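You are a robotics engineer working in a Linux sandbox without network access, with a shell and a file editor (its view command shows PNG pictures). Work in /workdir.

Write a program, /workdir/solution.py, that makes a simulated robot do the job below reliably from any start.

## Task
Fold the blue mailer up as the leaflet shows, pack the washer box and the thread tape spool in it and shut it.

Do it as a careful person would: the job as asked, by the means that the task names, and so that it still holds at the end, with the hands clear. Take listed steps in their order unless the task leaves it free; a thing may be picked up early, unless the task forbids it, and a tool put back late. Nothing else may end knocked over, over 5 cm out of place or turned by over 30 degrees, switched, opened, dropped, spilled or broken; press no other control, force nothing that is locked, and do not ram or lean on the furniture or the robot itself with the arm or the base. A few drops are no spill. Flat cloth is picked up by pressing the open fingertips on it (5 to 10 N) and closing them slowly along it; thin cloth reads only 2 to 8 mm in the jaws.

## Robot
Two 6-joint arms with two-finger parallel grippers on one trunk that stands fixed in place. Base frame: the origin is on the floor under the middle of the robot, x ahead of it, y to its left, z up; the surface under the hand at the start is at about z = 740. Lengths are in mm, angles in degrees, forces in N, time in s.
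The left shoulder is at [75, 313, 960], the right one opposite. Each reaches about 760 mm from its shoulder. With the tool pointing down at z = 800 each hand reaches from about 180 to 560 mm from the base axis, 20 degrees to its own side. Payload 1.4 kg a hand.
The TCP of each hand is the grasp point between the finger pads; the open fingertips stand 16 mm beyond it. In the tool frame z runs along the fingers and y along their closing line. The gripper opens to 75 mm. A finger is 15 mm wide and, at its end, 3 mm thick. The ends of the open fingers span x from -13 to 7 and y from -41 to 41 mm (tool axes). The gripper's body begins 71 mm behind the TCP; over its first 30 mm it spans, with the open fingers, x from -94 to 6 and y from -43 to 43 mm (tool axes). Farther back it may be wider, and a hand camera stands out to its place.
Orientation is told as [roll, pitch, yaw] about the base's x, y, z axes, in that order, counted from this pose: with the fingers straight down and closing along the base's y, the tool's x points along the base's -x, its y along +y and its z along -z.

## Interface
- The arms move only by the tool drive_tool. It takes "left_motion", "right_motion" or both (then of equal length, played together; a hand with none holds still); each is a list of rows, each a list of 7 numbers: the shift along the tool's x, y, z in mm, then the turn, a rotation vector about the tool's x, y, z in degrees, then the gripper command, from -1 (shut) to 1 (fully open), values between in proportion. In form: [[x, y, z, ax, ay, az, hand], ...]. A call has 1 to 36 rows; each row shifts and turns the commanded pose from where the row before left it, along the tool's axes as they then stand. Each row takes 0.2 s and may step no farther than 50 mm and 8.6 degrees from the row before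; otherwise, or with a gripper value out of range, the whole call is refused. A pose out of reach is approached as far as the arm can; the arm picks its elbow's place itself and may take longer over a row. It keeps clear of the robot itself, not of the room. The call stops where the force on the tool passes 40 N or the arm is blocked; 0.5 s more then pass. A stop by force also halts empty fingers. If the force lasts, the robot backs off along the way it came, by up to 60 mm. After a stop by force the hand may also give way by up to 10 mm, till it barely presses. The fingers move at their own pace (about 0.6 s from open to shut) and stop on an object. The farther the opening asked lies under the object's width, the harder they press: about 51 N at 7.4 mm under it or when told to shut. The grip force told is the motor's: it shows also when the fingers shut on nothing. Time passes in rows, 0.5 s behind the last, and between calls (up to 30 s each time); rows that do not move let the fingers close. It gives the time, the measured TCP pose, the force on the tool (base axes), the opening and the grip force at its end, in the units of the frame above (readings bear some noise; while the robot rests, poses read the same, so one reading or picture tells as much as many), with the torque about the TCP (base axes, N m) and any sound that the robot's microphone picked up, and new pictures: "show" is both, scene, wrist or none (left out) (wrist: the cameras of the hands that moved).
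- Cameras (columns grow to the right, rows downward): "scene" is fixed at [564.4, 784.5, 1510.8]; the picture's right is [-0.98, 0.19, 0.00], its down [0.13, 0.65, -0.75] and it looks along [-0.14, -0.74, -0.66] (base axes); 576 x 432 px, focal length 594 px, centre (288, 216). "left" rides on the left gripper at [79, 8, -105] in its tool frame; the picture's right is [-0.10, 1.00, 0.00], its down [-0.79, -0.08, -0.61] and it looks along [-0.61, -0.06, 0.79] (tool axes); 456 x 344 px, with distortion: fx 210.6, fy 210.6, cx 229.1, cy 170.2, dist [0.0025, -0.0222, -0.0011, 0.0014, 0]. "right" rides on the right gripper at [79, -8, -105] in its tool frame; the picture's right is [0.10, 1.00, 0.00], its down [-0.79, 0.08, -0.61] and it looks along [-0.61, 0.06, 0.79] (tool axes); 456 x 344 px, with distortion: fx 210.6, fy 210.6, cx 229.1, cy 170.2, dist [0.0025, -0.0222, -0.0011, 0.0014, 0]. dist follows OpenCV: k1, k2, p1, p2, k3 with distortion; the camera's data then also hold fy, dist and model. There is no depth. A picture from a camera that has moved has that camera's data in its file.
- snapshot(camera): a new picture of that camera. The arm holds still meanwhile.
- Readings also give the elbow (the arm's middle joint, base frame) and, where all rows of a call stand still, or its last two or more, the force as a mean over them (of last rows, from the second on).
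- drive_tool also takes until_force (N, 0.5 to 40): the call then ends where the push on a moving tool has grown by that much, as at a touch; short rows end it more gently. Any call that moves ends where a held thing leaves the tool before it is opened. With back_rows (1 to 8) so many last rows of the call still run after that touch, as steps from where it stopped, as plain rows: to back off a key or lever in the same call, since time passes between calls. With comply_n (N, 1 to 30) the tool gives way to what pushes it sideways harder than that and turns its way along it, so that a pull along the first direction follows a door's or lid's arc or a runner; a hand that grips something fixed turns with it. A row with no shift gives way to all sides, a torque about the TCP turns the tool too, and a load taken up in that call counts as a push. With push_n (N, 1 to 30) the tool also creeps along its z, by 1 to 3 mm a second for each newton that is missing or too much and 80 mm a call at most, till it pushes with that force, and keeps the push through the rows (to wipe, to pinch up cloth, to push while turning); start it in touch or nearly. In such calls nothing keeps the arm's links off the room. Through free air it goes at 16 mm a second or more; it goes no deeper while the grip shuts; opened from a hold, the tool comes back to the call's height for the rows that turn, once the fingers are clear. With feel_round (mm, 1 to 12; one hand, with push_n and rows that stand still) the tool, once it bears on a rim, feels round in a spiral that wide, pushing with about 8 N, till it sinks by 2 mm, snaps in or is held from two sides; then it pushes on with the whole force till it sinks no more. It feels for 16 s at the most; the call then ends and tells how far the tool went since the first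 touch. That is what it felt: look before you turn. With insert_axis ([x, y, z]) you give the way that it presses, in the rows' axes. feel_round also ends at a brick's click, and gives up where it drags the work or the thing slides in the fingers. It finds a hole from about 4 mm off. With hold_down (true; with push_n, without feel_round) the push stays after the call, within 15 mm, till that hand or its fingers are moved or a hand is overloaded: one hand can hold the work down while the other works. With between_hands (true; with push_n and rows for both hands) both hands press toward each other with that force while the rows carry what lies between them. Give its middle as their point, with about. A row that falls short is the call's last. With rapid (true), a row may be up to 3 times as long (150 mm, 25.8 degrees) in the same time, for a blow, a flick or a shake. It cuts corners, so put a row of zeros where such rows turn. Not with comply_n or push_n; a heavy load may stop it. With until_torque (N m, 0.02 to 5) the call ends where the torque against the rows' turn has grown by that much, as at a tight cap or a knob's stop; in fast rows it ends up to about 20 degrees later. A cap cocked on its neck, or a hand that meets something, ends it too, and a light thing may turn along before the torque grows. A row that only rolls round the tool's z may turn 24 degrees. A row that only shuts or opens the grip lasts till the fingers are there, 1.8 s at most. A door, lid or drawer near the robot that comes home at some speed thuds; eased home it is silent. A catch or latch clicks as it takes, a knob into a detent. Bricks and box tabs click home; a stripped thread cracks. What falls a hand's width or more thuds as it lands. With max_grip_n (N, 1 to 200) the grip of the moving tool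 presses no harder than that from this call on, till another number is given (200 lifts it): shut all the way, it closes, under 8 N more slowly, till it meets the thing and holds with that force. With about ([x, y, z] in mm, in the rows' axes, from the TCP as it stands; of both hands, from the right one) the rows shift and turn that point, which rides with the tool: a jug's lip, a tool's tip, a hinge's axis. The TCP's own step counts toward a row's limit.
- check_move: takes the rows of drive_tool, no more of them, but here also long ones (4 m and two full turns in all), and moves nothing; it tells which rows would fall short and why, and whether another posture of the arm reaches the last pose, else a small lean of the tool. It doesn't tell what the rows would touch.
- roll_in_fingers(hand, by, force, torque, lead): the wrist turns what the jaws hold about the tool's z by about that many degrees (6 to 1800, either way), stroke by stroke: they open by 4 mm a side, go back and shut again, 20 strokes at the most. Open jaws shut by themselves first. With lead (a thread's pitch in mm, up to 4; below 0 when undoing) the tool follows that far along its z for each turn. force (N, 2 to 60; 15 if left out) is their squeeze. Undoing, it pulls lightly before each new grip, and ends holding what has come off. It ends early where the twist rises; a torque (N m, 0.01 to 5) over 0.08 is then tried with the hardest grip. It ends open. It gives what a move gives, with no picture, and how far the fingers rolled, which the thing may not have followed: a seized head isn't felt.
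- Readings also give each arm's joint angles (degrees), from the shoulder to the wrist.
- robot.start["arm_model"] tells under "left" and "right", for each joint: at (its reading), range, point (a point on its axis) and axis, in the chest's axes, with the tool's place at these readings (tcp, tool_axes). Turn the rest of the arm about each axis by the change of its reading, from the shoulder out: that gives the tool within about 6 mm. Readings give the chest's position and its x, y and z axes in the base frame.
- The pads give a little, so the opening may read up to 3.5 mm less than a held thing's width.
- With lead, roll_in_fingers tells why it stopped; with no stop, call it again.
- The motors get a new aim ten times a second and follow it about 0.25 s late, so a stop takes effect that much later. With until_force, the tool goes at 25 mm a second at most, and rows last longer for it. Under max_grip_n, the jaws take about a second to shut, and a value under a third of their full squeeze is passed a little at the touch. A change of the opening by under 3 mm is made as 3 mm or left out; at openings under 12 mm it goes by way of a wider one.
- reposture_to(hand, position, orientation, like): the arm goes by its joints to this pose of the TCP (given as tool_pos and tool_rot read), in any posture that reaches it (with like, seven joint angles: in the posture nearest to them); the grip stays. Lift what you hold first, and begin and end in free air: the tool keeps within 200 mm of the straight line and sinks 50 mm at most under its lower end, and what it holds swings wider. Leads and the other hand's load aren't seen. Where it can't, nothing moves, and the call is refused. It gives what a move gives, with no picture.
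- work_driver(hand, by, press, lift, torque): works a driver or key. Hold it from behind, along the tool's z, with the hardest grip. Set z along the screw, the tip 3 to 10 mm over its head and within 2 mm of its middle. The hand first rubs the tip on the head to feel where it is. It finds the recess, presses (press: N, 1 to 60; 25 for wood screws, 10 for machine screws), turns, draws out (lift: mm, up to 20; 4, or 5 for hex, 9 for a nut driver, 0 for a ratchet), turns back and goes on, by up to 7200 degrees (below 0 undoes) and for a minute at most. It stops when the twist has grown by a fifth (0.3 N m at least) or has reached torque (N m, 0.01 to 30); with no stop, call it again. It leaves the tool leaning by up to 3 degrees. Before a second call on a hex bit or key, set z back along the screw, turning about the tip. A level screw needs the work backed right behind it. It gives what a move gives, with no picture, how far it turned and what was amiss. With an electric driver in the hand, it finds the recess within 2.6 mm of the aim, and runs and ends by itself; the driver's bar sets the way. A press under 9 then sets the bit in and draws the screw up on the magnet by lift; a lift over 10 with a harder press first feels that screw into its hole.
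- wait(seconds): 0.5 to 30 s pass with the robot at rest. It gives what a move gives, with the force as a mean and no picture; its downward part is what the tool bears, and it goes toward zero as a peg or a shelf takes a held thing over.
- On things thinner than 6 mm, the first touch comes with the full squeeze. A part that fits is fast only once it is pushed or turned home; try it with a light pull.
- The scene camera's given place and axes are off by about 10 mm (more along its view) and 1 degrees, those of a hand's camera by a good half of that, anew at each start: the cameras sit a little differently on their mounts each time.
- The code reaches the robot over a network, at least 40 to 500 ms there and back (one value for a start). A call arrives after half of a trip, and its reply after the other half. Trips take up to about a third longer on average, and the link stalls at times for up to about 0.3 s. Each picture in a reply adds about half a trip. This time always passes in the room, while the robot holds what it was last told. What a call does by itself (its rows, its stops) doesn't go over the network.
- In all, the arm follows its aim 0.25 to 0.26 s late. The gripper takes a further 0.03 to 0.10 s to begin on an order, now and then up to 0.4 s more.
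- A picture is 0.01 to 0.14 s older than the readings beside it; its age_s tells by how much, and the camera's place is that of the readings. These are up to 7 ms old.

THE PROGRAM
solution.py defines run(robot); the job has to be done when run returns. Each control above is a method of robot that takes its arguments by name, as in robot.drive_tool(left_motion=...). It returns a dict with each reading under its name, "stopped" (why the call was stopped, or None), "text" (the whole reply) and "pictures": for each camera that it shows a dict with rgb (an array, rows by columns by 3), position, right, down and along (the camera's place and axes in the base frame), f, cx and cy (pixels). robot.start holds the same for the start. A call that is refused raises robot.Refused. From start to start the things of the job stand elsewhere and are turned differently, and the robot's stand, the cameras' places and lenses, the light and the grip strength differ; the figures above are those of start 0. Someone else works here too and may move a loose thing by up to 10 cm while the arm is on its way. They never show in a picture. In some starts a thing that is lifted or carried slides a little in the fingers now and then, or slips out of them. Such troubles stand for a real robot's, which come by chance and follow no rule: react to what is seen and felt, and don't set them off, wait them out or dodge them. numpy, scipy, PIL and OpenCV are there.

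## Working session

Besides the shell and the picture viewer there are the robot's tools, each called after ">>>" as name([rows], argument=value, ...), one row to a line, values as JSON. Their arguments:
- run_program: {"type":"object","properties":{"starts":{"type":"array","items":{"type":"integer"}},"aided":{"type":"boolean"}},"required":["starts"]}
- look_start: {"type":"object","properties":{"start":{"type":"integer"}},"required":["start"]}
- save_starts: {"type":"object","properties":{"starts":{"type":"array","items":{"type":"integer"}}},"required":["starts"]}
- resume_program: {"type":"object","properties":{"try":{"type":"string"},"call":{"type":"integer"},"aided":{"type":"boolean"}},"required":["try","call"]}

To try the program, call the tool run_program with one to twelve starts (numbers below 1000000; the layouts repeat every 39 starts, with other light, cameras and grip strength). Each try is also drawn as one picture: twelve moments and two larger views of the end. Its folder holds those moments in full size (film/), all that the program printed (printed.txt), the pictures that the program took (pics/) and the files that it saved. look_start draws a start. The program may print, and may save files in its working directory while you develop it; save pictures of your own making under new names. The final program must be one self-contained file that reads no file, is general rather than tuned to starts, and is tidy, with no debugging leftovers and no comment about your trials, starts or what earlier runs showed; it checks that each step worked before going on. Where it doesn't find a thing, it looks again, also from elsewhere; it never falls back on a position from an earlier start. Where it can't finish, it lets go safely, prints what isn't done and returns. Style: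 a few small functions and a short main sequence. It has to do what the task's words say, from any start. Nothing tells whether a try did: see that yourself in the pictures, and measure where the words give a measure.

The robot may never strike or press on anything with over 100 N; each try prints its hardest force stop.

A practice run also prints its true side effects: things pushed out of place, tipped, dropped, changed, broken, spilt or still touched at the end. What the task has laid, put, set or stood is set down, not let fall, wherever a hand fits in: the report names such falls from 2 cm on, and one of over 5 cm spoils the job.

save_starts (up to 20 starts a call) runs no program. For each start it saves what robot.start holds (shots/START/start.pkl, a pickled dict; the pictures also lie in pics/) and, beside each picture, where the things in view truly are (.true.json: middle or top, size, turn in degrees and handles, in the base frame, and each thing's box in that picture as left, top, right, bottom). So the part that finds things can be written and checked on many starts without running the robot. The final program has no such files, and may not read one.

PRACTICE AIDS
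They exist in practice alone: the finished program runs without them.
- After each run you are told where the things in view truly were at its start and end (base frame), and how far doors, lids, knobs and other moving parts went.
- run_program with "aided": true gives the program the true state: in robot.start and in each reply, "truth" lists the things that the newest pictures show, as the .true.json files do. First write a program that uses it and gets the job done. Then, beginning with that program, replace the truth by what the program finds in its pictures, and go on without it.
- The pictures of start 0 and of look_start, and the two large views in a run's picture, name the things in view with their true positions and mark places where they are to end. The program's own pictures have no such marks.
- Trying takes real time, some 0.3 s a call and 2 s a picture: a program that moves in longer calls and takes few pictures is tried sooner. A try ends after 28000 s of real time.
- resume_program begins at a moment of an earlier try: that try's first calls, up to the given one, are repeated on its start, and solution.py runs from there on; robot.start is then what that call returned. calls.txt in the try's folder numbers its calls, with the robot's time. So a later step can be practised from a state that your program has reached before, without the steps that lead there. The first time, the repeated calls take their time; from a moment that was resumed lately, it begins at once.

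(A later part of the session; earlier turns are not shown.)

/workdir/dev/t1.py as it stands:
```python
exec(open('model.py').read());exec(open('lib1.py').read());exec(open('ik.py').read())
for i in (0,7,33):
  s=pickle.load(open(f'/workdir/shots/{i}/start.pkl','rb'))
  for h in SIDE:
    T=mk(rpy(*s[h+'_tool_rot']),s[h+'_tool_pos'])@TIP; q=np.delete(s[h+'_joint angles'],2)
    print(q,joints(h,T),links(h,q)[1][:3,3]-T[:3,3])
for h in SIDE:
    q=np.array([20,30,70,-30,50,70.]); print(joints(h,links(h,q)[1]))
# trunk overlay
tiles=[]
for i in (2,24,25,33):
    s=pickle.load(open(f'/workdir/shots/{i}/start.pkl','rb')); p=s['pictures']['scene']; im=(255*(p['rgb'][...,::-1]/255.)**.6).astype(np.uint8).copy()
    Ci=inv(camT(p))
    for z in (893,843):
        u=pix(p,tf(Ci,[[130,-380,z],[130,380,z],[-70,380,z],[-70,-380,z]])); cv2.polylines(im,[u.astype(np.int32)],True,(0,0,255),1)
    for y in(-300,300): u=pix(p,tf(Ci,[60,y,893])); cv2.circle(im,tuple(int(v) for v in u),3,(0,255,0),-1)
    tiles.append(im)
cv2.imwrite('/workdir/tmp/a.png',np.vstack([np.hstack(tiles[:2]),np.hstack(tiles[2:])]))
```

```bash
cd /workdir; ls; ls src dev; wc -l src/*.py dev/kit.py dev/ops.py
```

```text
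dev
pics
runs
shots
solution.py
src
start0
tmp
dev:
chk.py
core.py
dry.py
e1.py
e10.py
e11.py
e12.py
e13.py
e14.py
e15.py
e16.py
e17.py
e18.py
e19.py
e2.py
e20.py
e21.py
e22.py
e23.py
e24.py
e25.py
e26.py
e27.py
e28.py
e29.py
e3.py
e30.py
e4.py
e5.py
e6.py
e7.py
e8.py
e9.py
feas.py
fing.py
fing2.py
flatfit.py
ik.py
kin.py
kit.py
lay.py
lib0.py
lib1.py
mk.sh
model.py
mont.py
ops.py
ops_old.py
plot.py
s1.py
t1.py
t10.py
t11.py
t12.py
t13.py
t14.py
t15.py
t2.py
t3.py
t4.py
t5.py
t6.py
t7.py
t8.py
t9.py
vm.py

src:
core.py
model.py
t1.py
tv.py
vision.py
  197 src/core.py
   77 src/model.py
   11 src/t1.py
   23 src/tv.py
  142 src/vision.py
  154 dev/kit.py
  181 dev/ops.py
  785 total
```

```bash
cd /workdir; cat src/core.py src/model.py
```

```text
from itertools import product

import cv2
import numpy as np
from numpy.linalg import inv, norm
from scipy.optimize import least_squares
from scipy.spatial.transform import Rotation

TABLE = 740.0
UP = np.array([0, 0, 1.0])


# ---------------------------------------------------------------- geometry

def sin(degrees):
    return np.sin(np.radians(degrees))


def cos(degrees):
    return np.cos(np.radians(degrees))


def unit(v):
    return np.asarray(v, float) / norm(v)


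def turn(axis, degrees):
    return cv2.Rodrigues(np.radians(degrees) * np.asarray(axis, float))[0]


def rotvec(R):
    return Rotation.from_matrix(R).as_rotvec(degrees=True)


def frame(R=np.eye(3), p=(0, 0, 0)):
    T = np.eye(4)
    T[:3, :3], T[:3, 3] = R, p
    return T


def twist(v):
    """The frame shifted by v[:3] (mm) and turned by the rotation vector v[3:] (degrees)."""
    return frame(turn(v[3:], 1), v[:3])


def hinge(point, axis, degrees):
    """The turn about an axis through this point."""
    R = turn(axis, degrees)
    return frame(R, point - R @ point)


def flat(x, y, yaw):
    """A frame that lies on the table."""
    return frame(turn(UP, yaw), [x, y, TABLE])


def place(T):
    """x, y and yaw of a frame."""
    return np.array([T[0, 3], T[1, 3], np.degrees(np.arctan2(T[1, 0], T[0, 0]))])


def apply(T, points):
    return np.asarray(points, float) @ T[:3, :3].T + T[:3, 3]


def pointing(z, x):
    """The orientation with the fingers along z and the camera's side toward x."""
    z = unit(z)
    x = unit(x - z * np.dot(x, z))
    return np.c_[x, np.cross(z, x), z]


# ---------------------------------------------------------------- arms

SIDE = {"left": 1, "right": -1}
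JOINT_RANGE = np.array([[-148, 173], [-88, 118], [2, 175], [-88, 88], [2, 178], [-118, 118]], float)
JOINT_STIFFNESS = np.radians([80, 80, 80, 10, 10, 10]) * 1000      # N mm per degree
JOINT_LAG = np.array([.2, .65, .6, .3, .3, .35])                   # degrees that friction holds a joint back
TIP = frame(p=[0, 0, 16])                                          # the fingertips' frame in the tool's


def forward(hand, q):
    """The fingertip frame at the joint angles q, and its Jacobian (mm and radians per radian)."""
    s = SIDE[hand]
    chain = (([0, 0, -s], q[0], [20, 0, 0]), ([0, 1, 0], q[1], [0, 0, 264]), ([0, 1, 0], q[2] - 90, [245, 0, 60]),
             ([0, 1, 0], q[3], [74, 0, 0]), ([0, 0, s], q[4] - 90, [0, 0, 0]), ([-s, 0, 0], q[5], [182.3, 0, -44]))
    R, p, axes, points = np.eye(3), np.array([60, 300 * s, 960.]), [], []
    for axis, angle, link in chain:
        axes.append(R @ axis)
        points.append(p)
        R = R @ turn(axis, angle)
        p = p + R @ link
    return frame(R @ [[0, 0, 1], [0, 1, 0], [-1, 0, 0]], p), np.c_[np.cross(axes, p - np.array(points)), axes].T


def inverse(hand, T):
    """The joint angles that put the fingertip frame at T."""
    s, fore = SIDE[hand], np.hypot(245, 60)
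    w = apply(T, [-44, 0, -182.3]) - [60, 300 * s, 960]
    heading = np.degrees(np.arctan2(w[1], w[0]))
    R = turn(UP, -heading) @ T[:3, :3]
    pitch = 90 - np.degrees(np.arctan2(R[0, 2], -R[2, 2]))
    swing = np.degrees(np.arcsin(R[1, 2]))
    R = (turn([0, 1, 0], pitch) @ turn(UP, swing)).T @ R
    r, z = np.hypot(w[0], w[1]) - 20 - 74 * cos(pitch), w[2] + 74 * sin(pitch)
    bend = np.arccos(np.clip((r * r + z * z - 264 ** 2 - fore ** 2) / (2 * 264 * fore), -1, 1))
    lean = np.degrees(np.arctan2(r, z) - np.arctan2(fore * np.sin(bend), 264 + fore * np.cos(bend)))
    elbow = np.degrees(bend + np.arctan2(60, 245))
    return np.array([-s * heading, lean, elbow, pitch - lean - elbow + 90, 90 + s * swing,
                     -s * np.degrees(np.arctan2(R[2, 1], R[1, 1]))])


def leeway(hand, T):
    """How many degrees the joints keep from their ends, and the elbow from being stretched, at T."""
    q = inverse(hand, T)
    return min((q - JOINT_RANGE[:, 0]).min(), (JOINT_RANGE[:, 1] - q).min(), (q[2] - 22) / 2)


FINGER = np.array([[0, 2, 8, 16, 26, 36, 46, 56, 87],              # from the tip: distance, thickness, width
                   [3, 3.4, 4.5, 5.9, 7.6, 11.6, 15.8, 20, 27], [10, 12, 18, 26, 35, 43, 52, 60, 78]]).T


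def finger_parts(gap):
    """The fingers as convex sets of points in the fingertip frame."""
    sections = np.array([[[6, gap / 2, -d], [6, gap / 2 + thick, -d], [6 - wide, gap / 2 + d / 22, -d]]
                         for d, thick, wide in FINGER])
    return [sections[i:i + 2].reshape(-1, 3) * [1, s, 1] for i in range(len(FINGER) - 1) for s in (1, -1)]


def block(low, high):
    return np.array(list(product(*zip(low, high))), float)


PALM, WRIST = block([-94, -45, -120], [8, 45, -84]), block([-85, -42, -250], [0, 42, -120])
CAMERA = block([0, -20, -150], [104, 20, -108])


class Aim:
    """Where the fingertips are to be, how far open, and the force and torque (N mm) that they are to exert."""

    def __init__(self, pose, gap=None, force=(0, 0, 0), torque=(0, 0, 0), pace=30):
        self.pose, self.gap, self.load, self.pace = pose, gap, np.r_[force, torque].astype(float), pace


class Arm:
    """Turns aims into rows, making up for the joints' misreading, friction and softness."""

    def __init__(self, hand, reply):
        self.hand, self.misreading, self.lead = hand, np.zeros(6), np.zeros(6)
        self.read(reply)
        self.restart(min(self.opening, 75))
        seen = reply["pictures"][hand]
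        self.mount = inv(self.reading) @ frame(np.c_[seen["right"], seen["down"], seen["along"]], seen["position"])

    def read(self, reply):
        R = Rotation.from_euler("xyz", reply[self.hand + "_tool_rot"], degrees=True).as_matrix()
        self.reading = frame(R @ np.diag([-1, 1, -1]), reply[self.hand + "_tool_pos"]) @ TIP
        self.q = inverse(self.hand, self.reading)
        self.opening, self.squeeze = reply[self.hand + "_opening"], reply[self.hand + "_grasp_force"]

    def restart(self, gap):
        self.command, self.wanted = self.reading, self.q
        self.aim = Aim(self.pose(), gap)

    def pose(self):
        return forward(self.hand, self.q + self.misreading)[0]

    def count(self, aim):
        """How many rows the way to this aim takes."""
        a, b = self.aim, aim
        swing = abs(inverse(self.hand, b.pose) - inverse(self.hand, a.pose))
        turned = max(norm(rotvec(a.pose[:3, :3].T @ b.pose[:3, :3])), swing[4:].max())
        return int(max(norm(b.pose[:3, 3] - a.pose[:3, 3]) / b.pace, turned / min(7, b.pace / 2),
                       norm(b.load[:3] - a.load[:3]) / 3)) + 1

    def rows(self, aim, count):
        a, b, rows = self.aim, aim, []
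        b.gap = a.gap if b.gap is None else b.gap
        qa, qb = inverse(self.hand, a.pose), inverse(self.hand, b.pose)
        for t in np.arange(1, count + 1) / count:
            q = qa + t * (qb - qa) - self.misreading
            self.lead = np.clip(self.lead + 4 * (q - self.wanted), -JOINT_LAG, JOINT_LAG)
            strain = forward(self.hand, q)[1].T @ (a.load + t * (b.load - a.load)) / JOINT_STIFFNESS
            step = TIP @ inv(self.command) @ forward(self.hand, q + self.lead + strain)[0] @ inv(TIP)
            step = np.r_[step[:3, 3], rotvec(step[:3, :3])]
            step /= max(1, norm(step[:3]) / 49, norm(step[3:]) / 8.5)
            self.command, self.wanted = self.command @ inv(TIP) @ twist(step) @ TIP, q
            rows.append([*map(float, step), float(np.clip((a.gap + t * (b.gap - a.gap)) / 37.5 - 1, -1, 1))])
        self.aim = b
        return rows

    def exerted(self):
        """The force at the fingertips, from how far the joints are held back."""
        held = inverse(self.hand, self.command) - self.lead - self.q
        weight = 1 / (JOINT_LAG * JOINT_STIFFNESS)
        J = forward(self.hand, self.q)[1][:3].T
        return np.linalg.lstsq(J * weight[:, None], held / JOINT_LAG, rcond=None)[0]


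# ---------------------------------------------------------------- the mailer
# Its frame lies under the middle of the floor panel, with x to the right and y toward the lid.
# A side is 1 (right) or -1 (left); a wall is 1 (back) or -1 (front).

THICK = 3.0
WALL = {1: "back", -1: "front"}
NAME = {1: "right", -1: "left"}


def mirrored(points):
    return [(-x, y) for x, y in points[::-1]]


def build_panels():
    """name -> (parent, point on the crease, crease axis, outline), in the flat blank's frame."""
    across = {
        "floor": (None, 0, [(88.2, -53.9), (88.2, 53.9)]),
        "front": ("floor", -53.9, [(0.1, -100.9), (5.5, -102.4), (9.5, -106.4), (11, -111.9), (85, -111.9),
                                   (85, -53.9)]),
        "back": ("floor", 53.9, [(85, 53.9), (85, 111.9)]),
        "lid": ("back", 111.9, [(77, 111.9), (77, 216.6)]),
        "flap": ("lid", 216.6, [(73, 216.6), (73, 244), (71, 254), (65.4, 262.4), (57, 268), (47, 270)]),
    }
    ear = [(85, 57.5), (131, 57.5), (134.6, 61), (134.6, 94), (110, 108), (85, 110)]
    sides = {
        "outer": ("floor", 88.2, [(88.2, -54.5), (146.2, -54.5), (146.2, 54.5), (88.2, 54.5)]),
        "top": ("outer", 146.2, [(146.2, -51), (153.2, -51), (153.2, 51), (146.2, 51)]),
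        "inner": ("top", 153.2, [(153.2, -51), (208, -48), (208, 48), (153.2, 51)]),
        "front ear": ("front", 85, [(x, -y) for x, y in ear[::-1]]),
        "back ear": ("back", 85, ear),
        "wing": ("lid", 77, [(77, 114), (87, 117), (97, 123), (108, 133), (118, 146), (126, 160), (126, 193),
                             (77, 210)]),
    }
    panels = {name: (parent, (0, y), (np.sign(y), 0), half + mirrored(half))
              for name, (parent, y, half) in across.items()}
    for side in NAME:
        for name, (parent, x, outline) in sides.items():
            panels[named(side, name)] = (named(side, parent) if parent in sides else parent, (side * x, 0),
                                         (0, -side), outline if side > 0 else mirrored(outline))
    return panels


def named(side, part):
    return f"{NAME[side]} {part}"


def panel_at(points):
    """Which panel, counted from 1, lies at these points of the flat blank."""
    i = np.clip(np.nan_to_num(points[..., :2]) * 2 + 600, 0, 1199).round().astype(int)
    return LAYOUT[i[..., 1], i[..., 0]]


def build_rims():
    """The panels' outlines in short pieces: each piece's panel, its two ends and its outward normal."""
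    layout, pieces = np.zeros((1200, 1200), np.uint8), []
    for index, (*_, outline) in enumerate(PANELS.values()):
        corners = np.c_[outline, np.zeros(len(outline))]
        cv2.fillPoly(layout, [np.int32(corners[:, :2] * 2 + 600.5)], index + 1)
        for a, b in zip(corners, np.roll(corners, -1, 0)):
            line = np.linspace(a, b, int(norm(b - a) / 9) + 2)
            pieces += [(index, p, q, np.cross(unit(b - a), UP)) for p, q in zip(line, line[1:])]
    return layout, *map(np.array, zip(*pieces))


PANELS = build_panels()
LAYOUT, RIM_PANEL, RIM_START, RIM_END, RIM_NORMAL = build_rims()
RIM_IS_CUT = panel_at((RIM_START + RIM_END) / 2 + RIM_NORMAL) == 0


def panel_frames(angles):
    """Where each panel's flat coordinates lie in the mailer's frame, at these crease angles."""
    frames = {None: np.eye(4)}
    for name, (parent, point, axis, _) in PANELS.items():
        frames[name] = frames[parent] @ hinge([*point, THICK / 2], [*axis, 0], angles.get(name, 0))
    return np.array([frames[name] for name in PANELS])
```

```bash
cd /workdir; cat src/vision.py src/tv.py src/t1.py
```

```text
# ---------------------------------------------------------------- vision

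class View:
    """A hand's picture, rid of distortion. Pixels that a hand or the dark robot covers count as unknown."""

    def __init__(self, arm, other, picture):
        self.arm, self.q, self.gap = arm, arm.q, arm.opening
        self.K = np.array([[picture["f"], 0, picture["cx"]], [0, picture["fy"], picture["cy"]], [0, 0, 1]])
        self.rgb = cv2.undistort(picture["rgb"], self.K, np.array(picture["dist"])).astype(np.float32)
        red, _, blue = cv2.split(self.rgb)
        blueness = (blue - red) / (blue + red + 20)
        self.blue = np.clip((blueness - .04) / .16, 0, 1)
        to_camera = inv(self.pose()) @ other.pose()
        hands = [apply(inv(arm.mount), part) for part in finger_parts(self.gap) + [PALM]]
        hands += [apply(to_camera, part) for part in finger_parts(other.opening) + [PALM, WRIST, CAMERA]]
        dark = cv2.blur(np.float32((self.rgb.max(2) < 60) & (blueness < .22)), (5, 5)) > .7
        self.known = 1 - cv2.dilate(np.maximum(self.paint(hands), dark), np.ones((7, 7))).astype(np.float32)

    def pose(self):
        return forward(self.arm.hand, self.q + self.arm.misreading)[0] @ self.arm.mount

    def pixels(self, points):
        """Where points in the camera's frame show."""
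        return (points[..., :2] / np.maximum(points[..., 2:], 8)) * self.K.diagonal()[:2] + self.K[:2, 2]

    def paint(self, solids):
        """The silhouette of convex sets of points in the camera's frame."""
        image = np.zeros(self.blue.shape, np.uint8)
        for solid in solids:
            if solid[:, 2].max() > 8:
                cv2.fillPoly(image, [cv2.convexHull(np.int32(self.pixels(solid) * 16))], 1, shift=4)
        return image

    def paint_mailer(self, pose, angles):
        """Where the mailer would show blue: on its faces, but not on its cut edges."""
        frames = inv(self.pose()) @ pose @ panel_frames(angles)
        own = frames[RIM_PANEL]
        corners = np.stack([RIM_START, RIM_END, RIM_END + THICK * UP, RIM_START + THICK * UP], 1)
        corners = corners @ own[:, :3, :3].transpose(0, 2, 1) + own[:, None, :3, 3]
        pixels, image = np.int32(self.pixels(corners) * 16), np.zeros(self.blue.shape, np.uint8)
        for index, face in product(range(len(frames)), (0, 3)):
            cv2.fillPoly(image, [pixels[RIM_PANEL == index, face]], 1, shift=4)
        image = cv2.erode(image, cv2.getStructuringElement(cv2.MORPH_CROSS, (3, 3)))
        middles, back = corners.mean(1), inv(frames)
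        cuts = np.flatnonzero(RIM_IS_CUT & (np.einsum("nij,nj,ni->n", own[:, :3, :3], RIM_NORMAL, middles) < 0))
        rays, eye = middles[cuts] @ back[:, :3, :3].transpose(0, 2, 1), back[:, None, :3, 3]
        reach, panels = (THICK / 2 - eye[..., 2]) / (rays[..., 2] + 1e-9), np.arange(len(frames))[:, None]
        hides = (reach > 0) & (reach < .99) & (panel_at(eye + reach[..., None] * rays) == panels + 1)
        cv2.fillPoly(image, pixels[cuts[~(hides & (panels != RIM_PANEL[cuts])).any(0)]], 0, shift=4)
        return image

    def from_above(self, image, height=0):
        """An image of this view as it maps onto the table's grid."""
        points = apply(inv(self.pose()), GRID + height * UP)
        return cv2.remap(image, np.float32(self.pixels(points)), None, cv2.INTER_LINEAR) * (points[..., 2] > 8)


def align(seen, known, paint, spread, step, blurs, start=None):
    """The parameters, expected within spread of zero, with which paint's image matches the seen one best,
    and the information that the image gives on them. A step moves the painted edges by about a pixel."""
    v, prior = np.zeros(len(spread)) if start is None else np.array(start, float), np.diag(np.power(spread, -2.))
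    for blur in blurs:
        def soften(image):
            small = cv2.resize(image * known, None, fx=1 / blur, fy=1 / blur, interpolation=cv2.INTER_AREA)
            return cv2.GaussianBlur(small, (0, 0), 1).ravel()
        miss = soften(seen - paint(v))
        J = np.array([soften(np.float32(paint(v + h)) - paint(v - h)) / h.sum() / 2
                      for h in np.diag(step) * max(1, blur / 2)])
        weighted = J * .3 * min(blur, 3) ** 3 / (1 + (miss / .35) ** 2) ** 2
        information = weighted @ J.T
        v = v + np.linalg.solve(information + prior, weighted @ miss - prior @ v)
    return v, information


def find_mount(views):
    """Sets where the camera truly sits on the hand, from the fingers, which are dark in all these views."""
    view, light = views[0], np.mean([v.rgb.max(2) for v in views], 0)
    parts, mount = finger_parts(view.gap)[:-2], view.arm.mount
    around = cv2.dilate(cv2.blur(light, (3, 3)), np.ones((9, 9)))
    dark = np.clip((np.minimum(around, 170) * .5 + 45 - light) / 40, 0, 1) * (light < 120)
    known = cv2.dilate(view.paint([apply(inv(mount), part) for part in parts[:-4]]), np.ones((41, 41)))
    known[int(len(known) * .64):] = 0
    v, _ = align(dark, np.float32(known), lambda v: view.paint([apply(inv(mount @ twist(v)), p) for p in parts]),
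                 [5, 5, 5, .5, .5, .5], [.7, .7, 1.5, .3, .3, .8], (8, 8, 4, 4, 2, 2, 1, 1, 1))
    view.arm.mount = mount @ twist(v)


def mismatch(view, pose, angles):
    """How much of the seen and the expected blue fails to coincide, in pixels."""
    return (cv2.blur((view.blue - view.paint_mailer(pose, angles)) * view.known, (3, 3)) ** 2).sum()


def fit_mailer(view, pose, angles, spread, creases=(), blurs=(8, 8, 4, 4, 2, 2, 1, 1)):
    """The mailer's pose and the angles of these creases as a view shows them, and the information on the pose."""
    def changed(v):
        return pose @ twist(v[:6]), {**angles, **{name: angles[name] + d for name, d in zip(creases, v[6:])}}
    v, information = align(view.blue, view.known, lambda v: view.paint_mailer(*changed(v)),
                           [*spread] + [12] * len(creases), [1.2, 1.2, 1.5, .6, .6, .5] + [1.5] * len(creases), blurs)
    return *changed(v), information[:6, :6]


CELL = 4
GRID = np.dstack([*np.mgrid[60:860:CELL, -640:760:CELL], np.full((200, 350), TABLE)])


def mosaic(views, images, height=0):
    """The mean of these views' images on the table's grid, and where any of them knows the table."""
    weights = [v.from_above(v.known, height) / norm(GRID - v.pose()[:3, 3], axis=2) ** 4 for v in views]
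    total = sum(weights)
    return sum(w * v.from_above(i, height) for w, v, i in zip(weights, views, images)) / (total + 1e-20), total > 0


def find_blank(views):
    """The rough pose of the flat blank, by its outline in the views' blue, or None."""
    blue, known = mosaic(views, [v.blue for v in views])
    around = np.dstack([*np.mgrid[-280:281:CELL, -280:281:CELL], np.zeros((141, 141))])
    best = (0, None)
    for yaw in range(-180, 180, 4):
        shape = np.float32(panel_at(around @ turn(UP, yaw)) > 0)
        score = cv2.filter2D(np.float32((2 * blue - 1) * known), -1, shape / shape.sum(), borderType=0)
        best = max(best, (score.max(), flat(*GRID.reshape(-1, 3)[score.argmax(), :2], yaw)), key=lambda b: b[0])
    return best[1] if best[0] > .35 else None


def calibrate(arms, views, pose):
    """Sets the arms' misreadings so that all views agree on the flat blank, and gives its pose."""
    sights = []
    for view in views:
        seen, _, information = fit_mailer(view, pose, {}, [20, 20, 10, 2.5, 2.5, 4], blurs=(16, 16, 8, 8, 4, 4, 2, 1, 1))
        doubt = inv(information + 1e-4 * np.eye(6)) + np.diag([.8, .8, 1.2, .2, .2, .2]) ** 2
        sights.append((view, inv(view.pose()) @ seen, np.linalg.cholesky(inv(doubt)).T))

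    def misses(v):
        arms[0].misreading, arms[1].misreading = v[:6], v[6:12]
        offs = [(inv(view.pose() @ seen) @ flat(*v[12:]), weight) for view, seen, weight in sights]
        return np.r_[v[:12] / np.tile([.7, 1.2, 1.2, 1.8, 1.8, 2.5], 2),
                     np.ravel([weight @ np.r_[off[:3, 3], rotvec(off[:3, :3])] for off, weight in offs])]
    v = least_squares(misses, np.r_[arms[0].misreading, arms[1].misreading, place(pose)], loss="soft_l1").x
    misses(v)
    return flat(*v[12:])
# offline helpers
import pickle,glob,time,os,sys
for f in ('core','model','vision'): exec(open('/workdir/src/%s.py'%f).read())
np.set_printoptions(precision=1,suppress=True,linewidth=200)
def se3(v): return frame(Rotation.from_rotvec(v[3:]).as_matrix(),v[:3])
NOM={'left':inv(TIP)@se3([79.2,7.7,-104.2,-0.4964,-0.5475,1.6017]),'right':inv(TIP)@se3([79.2,-7.8,-104.4,-0.5337,-0.4839,1.4153])}
def mkarms():
    A={}
    for h in NOM:
        a=Arm.__new__(Arm); a.hand=h; a.misreading=np.zeros(6); a.mount=NOM[h]; A[h]=a
    return A
def load(f,A,cal=False):
    d=pickle.load(open(f,'rb'))
    for h,a in A.items():
        a.q=d['q'][h]; a.opening=d['op'][h]
        if cal: a.misreading=d['mis'][h]; a.mount=inv(TIP)@d['mount'][h]
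    v=View(A[d['cam']],A['left' if d['cam']=='right' else 'right'],d['pic']); v.d=d; return v
def overlay(v,img):
    o=(v.rgb[...,::-1]*(.6+.4*v.known[...,None])).astype(np.uint8); e=cv2.morphologyEx(img,cv2.MORPH_GRADIENT,np.ones((2,2)))>0; o[e]=(0,0,255); return o
def sheet(ims,cols,sc=1):
    ims=[cv2.resize(i,None,fx=sc,fy=sc,interpolation=cv2.INTER_AREA) for i in ims]
    while len(ims)%cols: ims.append(ims[0]*0)
    cv2.imwrite('/workdir/tmp/a.png',np.vstack([np.hstack(ims[i:i+cols]) for i in range(0,len(ims),cols)]))
exec(open('tv.py').read()); ims=[]
for k in (18,22,33,4):
    fs=[f for f in sorted(glob.glob('/workdir/runs/046_start%d/v0*.pkl'%k)) if 'scene' not in f]; A=mkarms(); old=pickle.load(open(fs[-1],'rb'))
    V=[load(f,A) for f in fs[:6]]; t=time.time()
    for h in A:
        find_mount([v for v in V if v.arm.hand==h]); D=inv(inv(TIP)@old['mount'][h])@A[h].mount
        print(k,h,'mount vs old',D[:3,3],rotvec(D[:3,:3]),'tip shift',apply(A[h].mount@inv(inv(TIP)@old['mount'][h]),[0,0,0]))
    V=[load(f,A) for f in fs[:6]]; t1=time.time(); M=find_blank(V); t2=time.time(); print('  rough',place(M),old['tm']['centre'],old['tm']['yaw'])
    M=calibrate([A['left'],A['right']],V,M); print('  cal',place(M),A['left'].misreading,A['right'].misreading,'old',old['mis']['left'],old['mis']['right'],'t %.1f %.1f %.1f'%(t1-t,t2-t1,time.time()-t2))
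    ims+=[overlay(v,v.paint_mailer(M,{})) for v in V]
sheet(ims,6,.62)
```

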